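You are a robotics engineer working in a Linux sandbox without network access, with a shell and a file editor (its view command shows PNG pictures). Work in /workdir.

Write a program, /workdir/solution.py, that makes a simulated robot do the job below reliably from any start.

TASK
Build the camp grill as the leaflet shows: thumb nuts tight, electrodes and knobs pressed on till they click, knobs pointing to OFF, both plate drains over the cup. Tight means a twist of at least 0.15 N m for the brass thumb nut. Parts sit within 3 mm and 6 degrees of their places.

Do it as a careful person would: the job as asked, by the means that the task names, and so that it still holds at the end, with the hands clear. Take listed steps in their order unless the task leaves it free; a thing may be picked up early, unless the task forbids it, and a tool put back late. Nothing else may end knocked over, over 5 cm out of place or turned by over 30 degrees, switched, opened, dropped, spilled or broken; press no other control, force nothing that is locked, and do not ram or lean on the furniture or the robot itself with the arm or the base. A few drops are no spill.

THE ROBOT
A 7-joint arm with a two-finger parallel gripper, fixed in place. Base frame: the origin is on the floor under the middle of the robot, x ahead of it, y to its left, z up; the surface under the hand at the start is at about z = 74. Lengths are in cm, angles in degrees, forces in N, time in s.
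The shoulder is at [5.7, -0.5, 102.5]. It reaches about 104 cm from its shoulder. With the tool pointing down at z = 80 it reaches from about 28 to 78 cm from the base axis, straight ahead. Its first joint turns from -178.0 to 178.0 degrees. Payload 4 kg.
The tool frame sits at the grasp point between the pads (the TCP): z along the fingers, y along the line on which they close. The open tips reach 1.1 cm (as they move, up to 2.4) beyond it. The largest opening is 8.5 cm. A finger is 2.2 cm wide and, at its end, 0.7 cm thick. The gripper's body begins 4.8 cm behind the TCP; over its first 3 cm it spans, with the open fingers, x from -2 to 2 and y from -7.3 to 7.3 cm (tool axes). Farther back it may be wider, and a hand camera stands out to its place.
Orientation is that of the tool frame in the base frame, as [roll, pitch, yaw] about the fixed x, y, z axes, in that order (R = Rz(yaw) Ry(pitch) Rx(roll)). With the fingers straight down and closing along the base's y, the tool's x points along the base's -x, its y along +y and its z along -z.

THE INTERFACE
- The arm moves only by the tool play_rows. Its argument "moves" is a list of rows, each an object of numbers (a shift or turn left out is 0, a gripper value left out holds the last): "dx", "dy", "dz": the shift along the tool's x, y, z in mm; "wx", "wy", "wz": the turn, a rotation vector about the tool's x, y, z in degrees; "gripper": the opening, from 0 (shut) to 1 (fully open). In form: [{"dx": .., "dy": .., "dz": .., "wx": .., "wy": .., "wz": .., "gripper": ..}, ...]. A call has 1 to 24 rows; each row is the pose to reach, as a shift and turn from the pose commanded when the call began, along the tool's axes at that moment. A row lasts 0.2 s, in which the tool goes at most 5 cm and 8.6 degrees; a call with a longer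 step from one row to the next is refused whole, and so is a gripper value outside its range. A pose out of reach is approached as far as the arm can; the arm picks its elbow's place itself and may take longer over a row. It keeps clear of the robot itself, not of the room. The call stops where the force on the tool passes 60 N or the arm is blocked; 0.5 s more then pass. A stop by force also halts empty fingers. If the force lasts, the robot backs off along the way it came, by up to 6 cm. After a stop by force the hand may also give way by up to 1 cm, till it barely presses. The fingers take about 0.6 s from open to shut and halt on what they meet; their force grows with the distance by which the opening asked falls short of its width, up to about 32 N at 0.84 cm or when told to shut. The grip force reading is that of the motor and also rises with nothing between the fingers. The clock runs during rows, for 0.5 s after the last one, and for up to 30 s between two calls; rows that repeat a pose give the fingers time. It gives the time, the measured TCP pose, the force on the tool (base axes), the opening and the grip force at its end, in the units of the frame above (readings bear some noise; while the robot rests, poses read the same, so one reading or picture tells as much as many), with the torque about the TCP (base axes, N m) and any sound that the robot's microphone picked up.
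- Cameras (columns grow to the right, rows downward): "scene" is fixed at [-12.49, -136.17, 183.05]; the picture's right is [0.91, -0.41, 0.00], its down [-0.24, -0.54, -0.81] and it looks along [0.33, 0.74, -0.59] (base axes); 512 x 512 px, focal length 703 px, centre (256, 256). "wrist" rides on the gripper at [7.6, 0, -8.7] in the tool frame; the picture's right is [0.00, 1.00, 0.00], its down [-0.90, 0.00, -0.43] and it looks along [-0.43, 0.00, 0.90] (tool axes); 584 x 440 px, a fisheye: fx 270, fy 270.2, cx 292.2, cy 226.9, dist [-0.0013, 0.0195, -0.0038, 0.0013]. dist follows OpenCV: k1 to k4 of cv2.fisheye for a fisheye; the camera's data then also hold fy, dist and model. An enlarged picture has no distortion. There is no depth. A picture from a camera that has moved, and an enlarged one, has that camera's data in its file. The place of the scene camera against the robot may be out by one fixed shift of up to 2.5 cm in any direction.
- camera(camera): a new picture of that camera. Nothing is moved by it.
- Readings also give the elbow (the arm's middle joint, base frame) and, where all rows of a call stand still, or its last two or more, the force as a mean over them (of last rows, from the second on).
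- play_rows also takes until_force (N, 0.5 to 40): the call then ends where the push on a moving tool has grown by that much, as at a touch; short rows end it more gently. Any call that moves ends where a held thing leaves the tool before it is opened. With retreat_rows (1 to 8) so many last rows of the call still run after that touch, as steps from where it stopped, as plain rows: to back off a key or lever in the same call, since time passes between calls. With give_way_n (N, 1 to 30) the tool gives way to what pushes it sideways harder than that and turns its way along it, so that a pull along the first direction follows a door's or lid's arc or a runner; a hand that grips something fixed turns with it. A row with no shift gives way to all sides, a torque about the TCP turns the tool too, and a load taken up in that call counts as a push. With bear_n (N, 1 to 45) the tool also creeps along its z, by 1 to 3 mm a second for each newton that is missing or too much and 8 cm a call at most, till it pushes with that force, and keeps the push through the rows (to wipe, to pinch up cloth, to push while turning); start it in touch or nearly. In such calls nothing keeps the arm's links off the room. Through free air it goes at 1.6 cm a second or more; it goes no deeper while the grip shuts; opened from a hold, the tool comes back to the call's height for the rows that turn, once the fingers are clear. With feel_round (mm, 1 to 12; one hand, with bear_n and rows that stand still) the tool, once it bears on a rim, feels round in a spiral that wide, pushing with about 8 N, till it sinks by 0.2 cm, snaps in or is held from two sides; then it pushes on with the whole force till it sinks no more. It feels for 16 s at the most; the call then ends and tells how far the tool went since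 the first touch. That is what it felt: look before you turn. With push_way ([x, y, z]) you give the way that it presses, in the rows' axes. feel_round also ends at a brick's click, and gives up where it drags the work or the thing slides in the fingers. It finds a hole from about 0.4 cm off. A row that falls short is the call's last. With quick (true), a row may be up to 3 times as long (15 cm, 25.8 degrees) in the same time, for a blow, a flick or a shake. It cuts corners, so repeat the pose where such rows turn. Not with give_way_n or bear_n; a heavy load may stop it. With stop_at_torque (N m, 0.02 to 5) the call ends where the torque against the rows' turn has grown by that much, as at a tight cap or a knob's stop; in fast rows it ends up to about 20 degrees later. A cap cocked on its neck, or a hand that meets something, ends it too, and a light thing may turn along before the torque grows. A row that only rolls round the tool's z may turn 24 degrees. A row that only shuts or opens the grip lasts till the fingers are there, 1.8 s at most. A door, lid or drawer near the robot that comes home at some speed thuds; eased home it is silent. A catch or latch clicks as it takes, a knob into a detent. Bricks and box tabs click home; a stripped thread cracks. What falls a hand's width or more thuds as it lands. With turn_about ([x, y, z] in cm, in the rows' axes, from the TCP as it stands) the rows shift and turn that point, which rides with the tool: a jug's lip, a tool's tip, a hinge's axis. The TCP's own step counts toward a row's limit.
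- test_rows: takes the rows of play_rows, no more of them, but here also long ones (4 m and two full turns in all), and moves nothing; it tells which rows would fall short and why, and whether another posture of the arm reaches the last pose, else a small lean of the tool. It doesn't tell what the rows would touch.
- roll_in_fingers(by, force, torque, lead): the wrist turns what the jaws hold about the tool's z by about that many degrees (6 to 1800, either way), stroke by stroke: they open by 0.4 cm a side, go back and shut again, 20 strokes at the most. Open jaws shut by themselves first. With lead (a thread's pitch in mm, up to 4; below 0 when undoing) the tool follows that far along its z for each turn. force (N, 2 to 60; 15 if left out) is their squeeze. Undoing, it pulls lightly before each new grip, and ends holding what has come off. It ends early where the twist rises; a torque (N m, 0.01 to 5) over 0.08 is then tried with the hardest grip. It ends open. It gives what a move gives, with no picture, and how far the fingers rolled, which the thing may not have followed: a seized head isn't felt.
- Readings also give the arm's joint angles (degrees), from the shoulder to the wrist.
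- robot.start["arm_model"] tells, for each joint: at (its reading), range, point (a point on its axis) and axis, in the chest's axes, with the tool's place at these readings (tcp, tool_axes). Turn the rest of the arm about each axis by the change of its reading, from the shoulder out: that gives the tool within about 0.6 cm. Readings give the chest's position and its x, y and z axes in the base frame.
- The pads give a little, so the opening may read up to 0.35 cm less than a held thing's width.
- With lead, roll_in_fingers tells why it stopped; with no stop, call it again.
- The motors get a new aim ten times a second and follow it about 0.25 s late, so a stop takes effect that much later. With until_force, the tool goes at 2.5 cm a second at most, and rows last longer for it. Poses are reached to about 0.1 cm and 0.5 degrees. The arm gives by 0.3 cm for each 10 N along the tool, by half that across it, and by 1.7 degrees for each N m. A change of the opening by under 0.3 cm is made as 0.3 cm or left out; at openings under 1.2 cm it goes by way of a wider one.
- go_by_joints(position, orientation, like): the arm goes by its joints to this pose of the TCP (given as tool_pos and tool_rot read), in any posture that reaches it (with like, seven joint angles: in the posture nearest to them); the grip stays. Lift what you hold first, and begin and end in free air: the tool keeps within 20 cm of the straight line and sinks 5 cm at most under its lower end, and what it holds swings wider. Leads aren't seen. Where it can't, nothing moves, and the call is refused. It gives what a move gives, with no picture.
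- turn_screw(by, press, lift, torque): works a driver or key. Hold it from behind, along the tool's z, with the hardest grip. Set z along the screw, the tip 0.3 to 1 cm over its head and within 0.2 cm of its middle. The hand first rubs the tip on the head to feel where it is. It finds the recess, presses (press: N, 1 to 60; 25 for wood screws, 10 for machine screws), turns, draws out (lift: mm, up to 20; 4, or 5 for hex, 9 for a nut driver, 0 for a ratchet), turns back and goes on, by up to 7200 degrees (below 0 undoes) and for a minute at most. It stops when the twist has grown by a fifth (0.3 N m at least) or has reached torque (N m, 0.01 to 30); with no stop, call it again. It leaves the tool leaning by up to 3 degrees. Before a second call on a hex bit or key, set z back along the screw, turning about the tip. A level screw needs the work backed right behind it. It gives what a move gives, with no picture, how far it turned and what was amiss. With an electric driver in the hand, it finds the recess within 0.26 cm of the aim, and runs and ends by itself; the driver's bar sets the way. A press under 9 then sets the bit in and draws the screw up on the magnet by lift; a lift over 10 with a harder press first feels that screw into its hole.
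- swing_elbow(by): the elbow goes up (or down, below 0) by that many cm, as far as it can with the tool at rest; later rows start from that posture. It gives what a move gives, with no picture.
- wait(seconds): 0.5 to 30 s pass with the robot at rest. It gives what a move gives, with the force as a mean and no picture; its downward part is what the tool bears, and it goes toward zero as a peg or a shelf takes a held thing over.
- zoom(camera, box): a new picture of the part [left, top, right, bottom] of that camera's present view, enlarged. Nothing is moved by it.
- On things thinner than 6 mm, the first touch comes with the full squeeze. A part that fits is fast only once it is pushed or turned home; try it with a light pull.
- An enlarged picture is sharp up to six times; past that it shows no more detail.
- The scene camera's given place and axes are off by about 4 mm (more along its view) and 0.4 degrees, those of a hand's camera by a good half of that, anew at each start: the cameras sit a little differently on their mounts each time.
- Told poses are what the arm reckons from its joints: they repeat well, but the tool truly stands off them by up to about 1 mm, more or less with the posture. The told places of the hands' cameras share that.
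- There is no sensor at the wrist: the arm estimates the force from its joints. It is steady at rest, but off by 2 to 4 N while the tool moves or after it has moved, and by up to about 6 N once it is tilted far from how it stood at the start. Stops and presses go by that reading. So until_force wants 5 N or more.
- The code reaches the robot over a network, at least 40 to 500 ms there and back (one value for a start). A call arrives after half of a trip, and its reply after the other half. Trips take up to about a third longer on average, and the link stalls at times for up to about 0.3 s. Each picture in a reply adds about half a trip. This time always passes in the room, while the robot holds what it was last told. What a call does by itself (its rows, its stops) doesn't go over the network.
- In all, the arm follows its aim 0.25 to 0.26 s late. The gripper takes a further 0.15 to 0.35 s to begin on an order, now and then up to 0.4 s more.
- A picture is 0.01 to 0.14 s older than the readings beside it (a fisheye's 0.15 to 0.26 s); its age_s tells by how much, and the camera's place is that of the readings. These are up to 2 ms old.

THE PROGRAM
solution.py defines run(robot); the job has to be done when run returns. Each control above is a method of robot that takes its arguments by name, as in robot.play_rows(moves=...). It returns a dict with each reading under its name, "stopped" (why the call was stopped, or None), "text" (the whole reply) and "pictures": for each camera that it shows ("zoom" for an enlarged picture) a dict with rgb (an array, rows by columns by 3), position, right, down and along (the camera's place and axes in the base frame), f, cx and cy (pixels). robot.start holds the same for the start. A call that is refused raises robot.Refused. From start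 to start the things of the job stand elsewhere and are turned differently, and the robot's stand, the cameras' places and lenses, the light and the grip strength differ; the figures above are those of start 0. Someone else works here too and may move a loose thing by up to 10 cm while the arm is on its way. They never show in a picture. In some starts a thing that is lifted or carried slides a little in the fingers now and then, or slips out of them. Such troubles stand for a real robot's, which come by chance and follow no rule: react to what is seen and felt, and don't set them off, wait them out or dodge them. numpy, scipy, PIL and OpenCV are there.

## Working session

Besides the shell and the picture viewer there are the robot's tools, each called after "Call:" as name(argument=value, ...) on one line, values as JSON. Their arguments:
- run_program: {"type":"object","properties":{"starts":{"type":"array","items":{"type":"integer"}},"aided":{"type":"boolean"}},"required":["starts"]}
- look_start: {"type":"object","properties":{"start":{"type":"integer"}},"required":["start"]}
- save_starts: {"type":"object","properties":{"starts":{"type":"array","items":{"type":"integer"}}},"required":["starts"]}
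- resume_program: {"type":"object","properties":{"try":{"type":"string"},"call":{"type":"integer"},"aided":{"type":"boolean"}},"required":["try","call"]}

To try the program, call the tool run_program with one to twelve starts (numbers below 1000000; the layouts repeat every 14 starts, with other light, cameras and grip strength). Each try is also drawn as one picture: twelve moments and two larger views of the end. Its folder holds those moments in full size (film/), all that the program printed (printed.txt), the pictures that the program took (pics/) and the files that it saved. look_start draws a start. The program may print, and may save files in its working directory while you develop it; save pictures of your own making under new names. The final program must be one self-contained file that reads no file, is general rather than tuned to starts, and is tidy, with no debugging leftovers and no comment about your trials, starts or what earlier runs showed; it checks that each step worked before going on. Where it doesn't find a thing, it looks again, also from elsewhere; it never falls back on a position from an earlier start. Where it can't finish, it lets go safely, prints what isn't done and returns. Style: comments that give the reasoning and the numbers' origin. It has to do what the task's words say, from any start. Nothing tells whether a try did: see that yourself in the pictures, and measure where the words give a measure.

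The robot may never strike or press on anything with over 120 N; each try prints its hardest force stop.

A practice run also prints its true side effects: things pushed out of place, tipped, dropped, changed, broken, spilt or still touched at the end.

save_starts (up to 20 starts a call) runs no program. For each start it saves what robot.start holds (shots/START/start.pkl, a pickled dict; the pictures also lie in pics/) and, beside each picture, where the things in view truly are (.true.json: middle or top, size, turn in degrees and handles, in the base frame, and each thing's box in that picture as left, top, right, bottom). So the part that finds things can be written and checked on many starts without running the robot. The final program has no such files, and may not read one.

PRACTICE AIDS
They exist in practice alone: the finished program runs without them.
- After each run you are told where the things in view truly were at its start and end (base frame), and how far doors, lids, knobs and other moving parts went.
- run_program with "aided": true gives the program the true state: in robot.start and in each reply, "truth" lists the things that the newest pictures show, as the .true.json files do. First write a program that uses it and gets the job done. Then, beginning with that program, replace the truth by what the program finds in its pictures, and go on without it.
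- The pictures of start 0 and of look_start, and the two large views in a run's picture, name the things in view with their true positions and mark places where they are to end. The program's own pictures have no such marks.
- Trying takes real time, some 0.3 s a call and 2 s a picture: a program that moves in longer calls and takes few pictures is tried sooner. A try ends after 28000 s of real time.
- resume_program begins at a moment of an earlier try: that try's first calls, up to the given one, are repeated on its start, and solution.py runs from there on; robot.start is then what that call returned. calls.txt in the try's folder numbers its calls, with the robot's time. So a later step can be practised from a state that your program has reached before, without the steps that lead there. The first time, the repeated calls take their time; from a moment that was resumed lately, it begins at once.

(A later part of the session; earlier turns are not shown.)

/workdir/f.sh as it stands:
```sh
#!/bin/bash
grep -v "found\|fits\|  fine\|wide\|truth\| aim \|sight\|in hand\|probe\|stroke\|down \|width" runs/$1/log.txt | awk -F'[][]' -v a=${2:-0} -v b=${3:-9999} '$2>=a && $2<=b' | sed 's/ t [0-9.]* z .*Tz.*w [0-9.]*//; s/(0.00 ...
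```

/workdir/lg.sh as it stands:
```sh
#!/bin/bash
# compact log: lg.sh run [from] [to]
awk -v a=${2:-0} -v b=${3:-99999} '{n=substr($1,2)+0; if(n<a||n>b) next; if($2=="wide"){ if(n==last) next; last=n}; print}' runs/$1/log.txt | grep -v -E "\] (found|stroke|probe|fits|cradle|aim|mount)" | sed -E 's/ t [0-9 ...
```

Call:
run_program(starts=[38,39,40,41])

```text
start 38: the program ran to its end; ended at 1041 s after 494 calls; force stops 0; side effects: none; picture: runs/035_start38/film.png
truly, at the start (base frame, cm): green fire box middle [46.6, 3.7, 77.7], turned -85.0 degrees; burner tube middle [28.4, 12.5, 74.9], turned 1.0 degrees; heat tent middle [32.3, -21.3, 75.1], turned 173.0 degrees; flat cooking plate middle [50.7, 33.9, 75.3], turned 79.0 degrees; burner tube middle [33.8, 30.0, 75.5], turned -175.0 degrees; heat tent middle [38.5, -49.4, 75.1], turned -72.0 degrees; ribbed cooking plate middle [49.6, -24.2, 75.3], turned -96.0 degrees; side wind guard middle [47.8, 55.6, 78.6], turned 4.0 degrees; side wind guard middle [48.1, 52.2, 78.6], turned 4.0 degrees; back wind guard middle [48.4, 48.7, 78.6], turned 4.0 degrees; drip cup middle [31.5, 45.8, 75.8], turned -162.0 degrees; brass thumb nut middle [64.2, -19.2, 75.0], turned 47.0 degrees; spark electrode middle [34.1, -31.1, 74.6], turned 173.0 degrees; grey gas knob middle [30.0, -37.7, 75.4], turned -145.0 degrees; brass thumb nut middle [69.3, -34.0, 75.0], turned -68.0 degrees; spark electrode middle [73.2, -37.9, 74.6], turned 180.0 degrees
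truly, at the end (base frame, cm): green fire box middle [46.6, 3.7, 77.7], turned -85.0 degrees; flat cooking plate middle [47.9, 11.6, 82.1], turned -85.0 degrees; ribbed cooking plate middle [49.1, -3.8, 82.1], turned -85.0 degrees; side wind guard middle [50.5, -11.9, 82.0], turned -175.0 degrees; side wind guard middle [47.8, 20.1, 82.0], turned 5.0 degrees; back wind guard middle [58.4, 4.6, 82.0], turned -85.0 degrees; drip cup middle [37.7, 3.0, 79.2], turned 95.0 degrees; grey gas knob middle [37.7, -6.3, 81.2], turned -85.0 degrees; grey gas knob middle [36.2, 12.1, 81.2], turned -85.0 degrees; leaflet middle [76.6, 11.3, 87.3], turned -88.0 degrees; electrode block middle [42.0, -37.5, 74.9], turned -90.0 degrees
The grill is built.
calls 494 real 1233 cpu 68

start 39: the program ran to its end; ended at 1248 s after 556 calls; force stops 0; side effects: none; picture: runs/035_start39/film.png
truly, at the start (base frame, cm): green fire box middle [54.1, 22.8, 77.7], turned -179.0 degrees; burner tube middle [33.4, 14.8, 74.9], turned 4.0 degrees; heat tent middle [35.3, 1.0, 75.1], turned -84.0 degrees; flat cooking plate middle [53.2, 46.6, 75.3], turned 85.0 degrees; burner tube middle [37.3, 47.4, 75.5], turned -173.0 degrees; heat tent middle [42.2, -33.5, 75.1], turned 68.0 degrees; ribbed cooking plate middle [54.0, -10.4, 75.3], turned -87.0 degrees; side wind guard middle [44.0, 67.1, 78.6], turned 11.0 degrees; side wind guard middle [44.6, 63.7, 78.6], turned 11.0 degrees; back wind guard middle [45.3, 60.2, 78.6], turned 11.0 degrees; drip cup middle [58.6, 72.6, 75.8], turned 79.0 degrees; brass thumb nut middle [55.7, 5.3, 75.0], turned 149.0 degrees; spark electrode middle [63.3, -32.1, 74.6], turned 134.0 degrees; grey gas knob middle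 [35.5, -11.3, 75.4], turned -130.0 degrees; brass thumb nut middle [36.9, -19.9, 75.0], turned -43.0 degrees; spark electrode middle [67.8, 1.0, 74.6], turned 144.0 degrees
truly, at the end (base frame, cm): green fire box middle [54.1, 22.8, 77.7], turned -179.0 degrees; flat cooking plate middle [61.8, 21.1, 82.1], turned -179.0 degrees; ribbed cooking plate middle [46.4, 20.7, 82.1], turned -179.0 degrees; side wind guard middle [70.0, 20.6, 82.0], turned 92.0 degrees; side wind guard middle [37.9, 19.9, 82.0], turned -89.0 degrees; back wind guard middle [54.3, 11.0, 82.0], turned -179.0 degrees; drip cup middle [53.9, 31.8, 79.2], turned -179.0 degrees; grey gas knob middle [63.0, 32.7, 81.2], turned -179.0 degrees; grey gas knob middle [44.6, 32.3, 81.2], turned -179.0 degrees; leaflet middle [84.1, 20.3, 87.3], turned -95.0 degrees
[384] TROUBLE the hand cannot get at the cup t 892.30 z 87.99 F (-1.50 -1.20 0.3
The grill is built.
calls 556 real 1469 cpu 83

start 40: the program ran to its end; ended at 1266 s after 629 calls; force stops 0; side effects: none; picture: runs/035_start40/film.png
truly, at the start (base frame, cm): green fire box middle [42.8, 23.5, 77.7], turned -87.0 degrees; burner tube middle [28.8, 50.8, 75.5], turned -172.0 degrees; heat tent middle [30.3, 1.2, 75.1], turned -86.0 degrees; flat cooking plate middle [49.7, 53.9, 75.3], turned -93.0 degrees; burner tube middle [25.4, 27.9, 74.9], turned -4.0 degrees; heat tent middle [30.3, -16.8, 75.1], turned -147.0 degrees; ribbed cooking plate middle [48.3, -3.8, 75.3], turned -88.0 degrees; side wind guard middle [51.5, 76.4, 78.6], turned -24.0 degrees; side wind guard middle [50.0, 73.2, 78.6], turned -24.0 degrees; back wind guard middle [48.6, 70.0, 78.6], turned -24.0 degrees; drip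 cup middle [33.0, 65.9, 75.8], turned 106.0 degrees; brass thumb nut middle [59.3, -14.8, 75.0], turned -60.0 degrees; spark electrode middle [33.7, -8.4, 74.6], turned -27.0 degrees; grey gas knob middle [43.3, -29.4, 75.4], turned -107.0 degrees; brass thumb nut middle [63.8, -0.8, 75.0], turned 148.0 degrees; spark electrode middle [71.7, -19.9, 74.6], turned 84.0 degrees
truly, at the end (base frame, cm): green fire box middle [42.8, 23.5, 77.7], turned -88.0 degrees; flat cooking plate middle [44.4, 31.2, 82.1], turned -88.0 degrees; ribbed cooking plate middle [45.1, 15.9, 82.1], turned -88.0 degrees; side wind guard middle [46.1, 7.5, 82.0], turned -178.0 degrees; side wind guard middle [44.7, 39.4, 82.0], turned 2.0 degrees; back wind guard middle [54.6, 23.9, 82.0], turned 92.0 degrees; drip cup middle [33.9, 23.1, 79.2], turned 93.0 degrees; grey gas knob middle [33.5, 13.9, 81.2], turned -88.0 degrees; grey gas knob middle [32.7, 32.3, 81.2], turned -87.0 degrees; guard block middle [49.3, 53.2, 75.0], turned -112.0 degrees; burner block middle [31.1, 52.8, 74.7], turned -82.0 degrees; leaflet middle [74.6, 29.3, 87.3], turned -91.0 degrees
[551] TROUBLE the fingers met something on their way to the rack t 1140.70 z 79.
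[559] TROUBLE the fingers met something on their way to the rack t 1153.50 z 79.
[567] TROUBLE the fingers met something on their way to the rack t 1166.50 z 78.
[575] TROUBLE the fingers met something on their way to the rack t 1179.80 z 79.
[583] TROUBLE the fingers met something on their way to the rack t 1192.60 z 79.
[593] TROUBLE the fingers met something on their way to the rack t 1208.10 z 78.
[601] TROUBLE the fingers met something on their way to the rack t 1220.70 z 79.
[610] TROUBLE the fingers met something on their way to the rack t 1235.00 z 79.
[619] TROUBLE the fingers met something on their way to the rack t 1249.80 z 79.
[627] TROUBLE the fingers met something on their way to the rack t 1262.80 z 79.
Stopped, as the fingers met something on their way to the rack. Not done: rack put back
calls 629 real 1638 cpu 89

start 41: the program ran to its end; ended at 1326 s after 652 calls; force stops 0; side effects: none; picture: runs/035_start41/film.png
truly, at the start (base frame, cm): green fire box middle [50.1, 26.4, 77.7], turned -137.0 degrees; burner tube middle [26.9, 45.8, 74.9], turned 28.0 degrees; heat tent middle [57.6, 4.8, 75.1], turned -25.0 degrees; flat cooking plate middle [38.4, 56.0, 75.3], turned 131.0 degrees; burner tube middle [36.4, 36.8, 74.9], turned 128.0 degrees; heat tent middle [61.3, -3.1, 75.1], turned -45.0 degrees; ribbed cooking plate middle [73.8, 15.7, 75.3], turned -47.0 degrees; side wind guard middle [15.5, 68.7, 78.6], turned 35.0 degrees; side wind guard middle [17.5, 65.8, 78.6], turned 35.0 degrees; back wind guard middle [19.5, 63.0, 78.6], turned 35.0 degrees; drip cup middle [10.1, 43.9, 75.8], turned 3.0 degrees; brass thumb nut middle [94.3, 2.1, 75.0], turned 116.0 degrees; spark electrode middle [84.4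, 0.1, 74.6], turned -46.0 degrees; grey gas knob middle [70.2, -8.2, 75.4], turned -45.0 degrees; brass thumb nut middle [85.1, -13.8, 75.0], turned -172.0 degrees; spark electrode middle [75.9, 2.1, 74.6], turned 22.0 degrees
truly, at the end (base frame, cm): green fire box middle [49.6, 26.4, 77.7], turned -137.0 degrees; flat cooking plate middle [56.4, 30.3, 82.1], turned -137.0 degrees; ribbed cooking plate middle [45.3, 19.8, 82.1], turned -137.0 degrees; side wind guard middle [62.8, 35.5, 82.0], turned -47.0 degrees; side wind guard middle [39.8, 13.8, 82.0], turned -47.0 degrees; back wind guard middle [57.8, 17.6, 82.0], turned 43.0 degrees; drip cup middle [43.5, 32.9, 79.2], turned -136.0 degrees; grey gas knob middle [36.2, 27.2, 81.2], turned -137.0 degrees; grey gas knob middle [49.6, 39.8, 81.2], turned -137.0 degrees; leaflet middle [74.5, 47.1, 87.3], turned -41.0 degrees
[303] TROUBLE the hand cannot get at the electrode t 682.40 z 84.79 F (0.40 -1.1
[312] TROUBLE the electrode is not where it was t 696.70 z 83.53 F (0.30 -1.00 1
The grill is built.
calls 652 real 1712 cpu 98
```

```bash
cd /workdir; grep -n "rack\|slid" runs/035_start40/log.txt | cut -c1-150 | head -14; W=140 ./lg.sh 035_start40 540 560; echo; W=150 ./f.sh 035_start39 360 400; echo; W=150 ./f.sh 035_start41 255 360; ls runs/035_start40/o05[4-5]*
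```

```text
5:[27] found full rack (49.69 73.17) -23.87 0.23
249:[470] inspect rack (0.24 -0.26 0.00) (0.00 0.00 -0.30) 0.42
252:[475] slid -0.00 t 996.00 z 76.96 F (-0.90 0.90 0.00) Tz -0.02 w 1.60  
287:[548] inspect rack (-0.15 -0.10 0.00) (0.00 0.00 1.59) 0.60
289:[551] TROUBLE the fingers met something on their way to the rack t 1140.70 z 79.57 F (-0.40 1.40 0.70) Tz 0.02 w 2.48  S
291:[555] inspect rack (0.03 -0.00 0.00) (0.00 0.00 0.07) 0.64
293:[559] TROUBLE the fingers met something on their way to the rack t 1153.50 z 79.30 F (-1.70 1.40 1.50) Tz -0.08 w 2.48  S
295:[563] inspect rack (-0.05 0.02 0.00) (0.00 0.00 -0.00) 0.62
297:[567] TROUBLE the fingers met something on their way to the rack t 1166.50 z 78.91 F (-2.80 3.50 1.70) Tz -0.21 w 2.48  S
299:[571] inspect rack (-0.00 -0.04 0.00) (0.00 0.00 0.02) 0.63
301:[575] TROUBLE the fingers met something on their way to the rack t 1179.80 z 79.23 F (-2.10 2.40 0.70) Tz -0.30 w 2.45  S
303:[579] inspect rack (-0.01 -0.01 0.00) (0.00 0.00 -0.03) 0.61
305:[583] TROUBLE the fingers met something on their way to the rack t 1192.60 z 79.14 F (-1.10 4.40 1.10) Tz -0.19 w 2.52  S
307:[587] inspect rack (-0.02 0.03 0.00) (0.00 0.00 -0.00) 0.62
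[540] landed -0.09 (0.02 0.04) z 86.61 F (-2.3 0.5 0.5) w 0.27  S
[546] sight (0.04 0.01 0.08) -0.12 0.50
[546] check side guard (0.1 -0.0 0.01) (1.85 0.31 0.05) 0.83
[548] inspect rack (-0.15 -0.1 0.0) (0.0 0.0 1.59) 0.60
[551] down 2.75 (-0.24 -0.63 2.75)
[551] TROUBLE the fingers met something on their way to the rack z 79.57 F (-0.4 1.4 0.7) w 2.48  S
[555] inspect rack (0.03 -0.0 0.0) (0.0 0.0 0.07) 0.64
[559] down 2.48 (-0.29 -0.6 2.48)
[559] TROUBLE the fingers met something on their way to the rack z 79.3 F (-1.7 1.4 1.5) w 2.48  S

[360] check knob (0.02 -0.00 -0.03) (0.33 -0.33 -1.82) 0.64
[360] take knob (0) (-20.70 31.62 78.27 0.00 0.00 -19.16) -> (29.95 65.93 84.12 0.00 0.00 -118.57)
[363] inspect knob (-0.01 0.03 0.00) (0.00 0.00 -1.10) 0.68
[376] landed 0.08 (-0.00 -0.00)  S
[377] press 10  S
[378] press 15  S
[380] press 21  
[384] check knob (0.02 -0.02 -0.02) (-0.33 -0.32 -1.34) 0.64
[384] TROUBLE the hand cannot get at the cup  
[393] examine cup 0.53 (58.55 72.56 75.97) (0.04 -0.01 0.15) tilt 1.05
[393] take fallen cup Pinch 0.28 (52.75 89.30 78.49 22.89 -47.25 25.84) -> (-8.40 67.67 78.35 48.81 -19.33 68.40) tilt 0.00

[282] tight 2271.80
[284] take electrode (0) (1.33 77.39 76.73 -33.58 -21.73 122.90) -> (28.55 47.43 79.69 43.15 -25.25 59.67)
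[286] inspect electrode (-0.06 0.23 0.00) (-0.00 0.00 10.15) 0.61
[299] landed 1.63 (-0.02 -0.10)  S
[300] felt (0.18 -0.24 0.42)the measured one
[301] press 10 heard S
[303] TROUBLE the hand cannot get at the electrode  
[312] examine electrode 0 (112.91 32.27 74.67) 0 tilt 90.00
[312] TROUBLE the electrode is not where it was  
[347] examine electrode 0.72 (75.49 2.21 74.78) (0.18 0.11 0.11) tilt 89.42
[353] examine electrode 0.57 (75.50 2.20 74.78) (0.01 -0.00 0.00) tilt 89.00
[353] take fallen electrode Grasp 1.30 (1.45 68.37 76.89 12.53 -32.68 -159.03) -> (-2.70 68.76 78.29 -46.74 -28.98 -58.20) tilt 0.00
runs/035_start40/o0546_1_x.jpg
runs/035_start40/o0546_2_x.jpg
runs/035_start40/o0546_3_box.jpg
runs/035_start40/o0546_4_sideguard.jpg
runs/035_start40/o0546_5_sideguard.jpg
runs/035_start40/o0548_1_rack.jpg
runs/035_start40/o0555_1_rack.jpg
```

```bash
cd /workdir && ls && wc -l src/*.py
```

```text
W0.pkl
W1.pkl
W10.pkl
W11.pkl
W12.pkl
W13.pkl
W2.pkl
W3.pkl
W4.pkl
W5.pkl
W6.pkl
W7.pkl
W8.pkl
W9.pkl
__pycache__
base.py
box_fit.pkl
build.py
cal14.pkl
dev.py
drops.py
e1.py
e2.py
e3.py
e4.py
e5.py
edit.py
f.sh
fixed.pkl
harness.py
lg.sh
mbox.py
mont.py
mparts.py
o1.txt
o2.txt
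old_kin.py
pics
probe1.py
probe2.py
probe3.py
probe4.py
probe5.py
probe6.py
probe7.py
probe8.py
probe_drop.py
probe_part.py
runs
shots
solution.py
src
src_v1
src_v2
src_v3
src_v4
start0
t.py
t2.py
tfake.py
tfind.py
tfits.py
tlast.py
tmap.py
tplan.py
tri.py
tright.py
tsearch.py
tsight.py
tsr.py
ttab.py
ttow.py
ttow2.py
tw.py
view.py
world0.pkl
world1.pkl
world10.pkl
world11.pkl
world12.pkl
world13.pkl
world2.pkl
world3.pkl
world4.pkl
world5.pkl
world6.pkl
world7.pkl
world8.pkl
world9.pkl
   417 src/a_geometry.py
   159 src/b_shapes.py
   176 src/c_arm.py
   315 src/d_finder.py
   194 src/e_world.py
   179 src/f_plans.py
   186 src/g_search.py
   208 src/h_fallen.py
   658 src/i_job.py
    17 src/z_run.py
  2509 total
```

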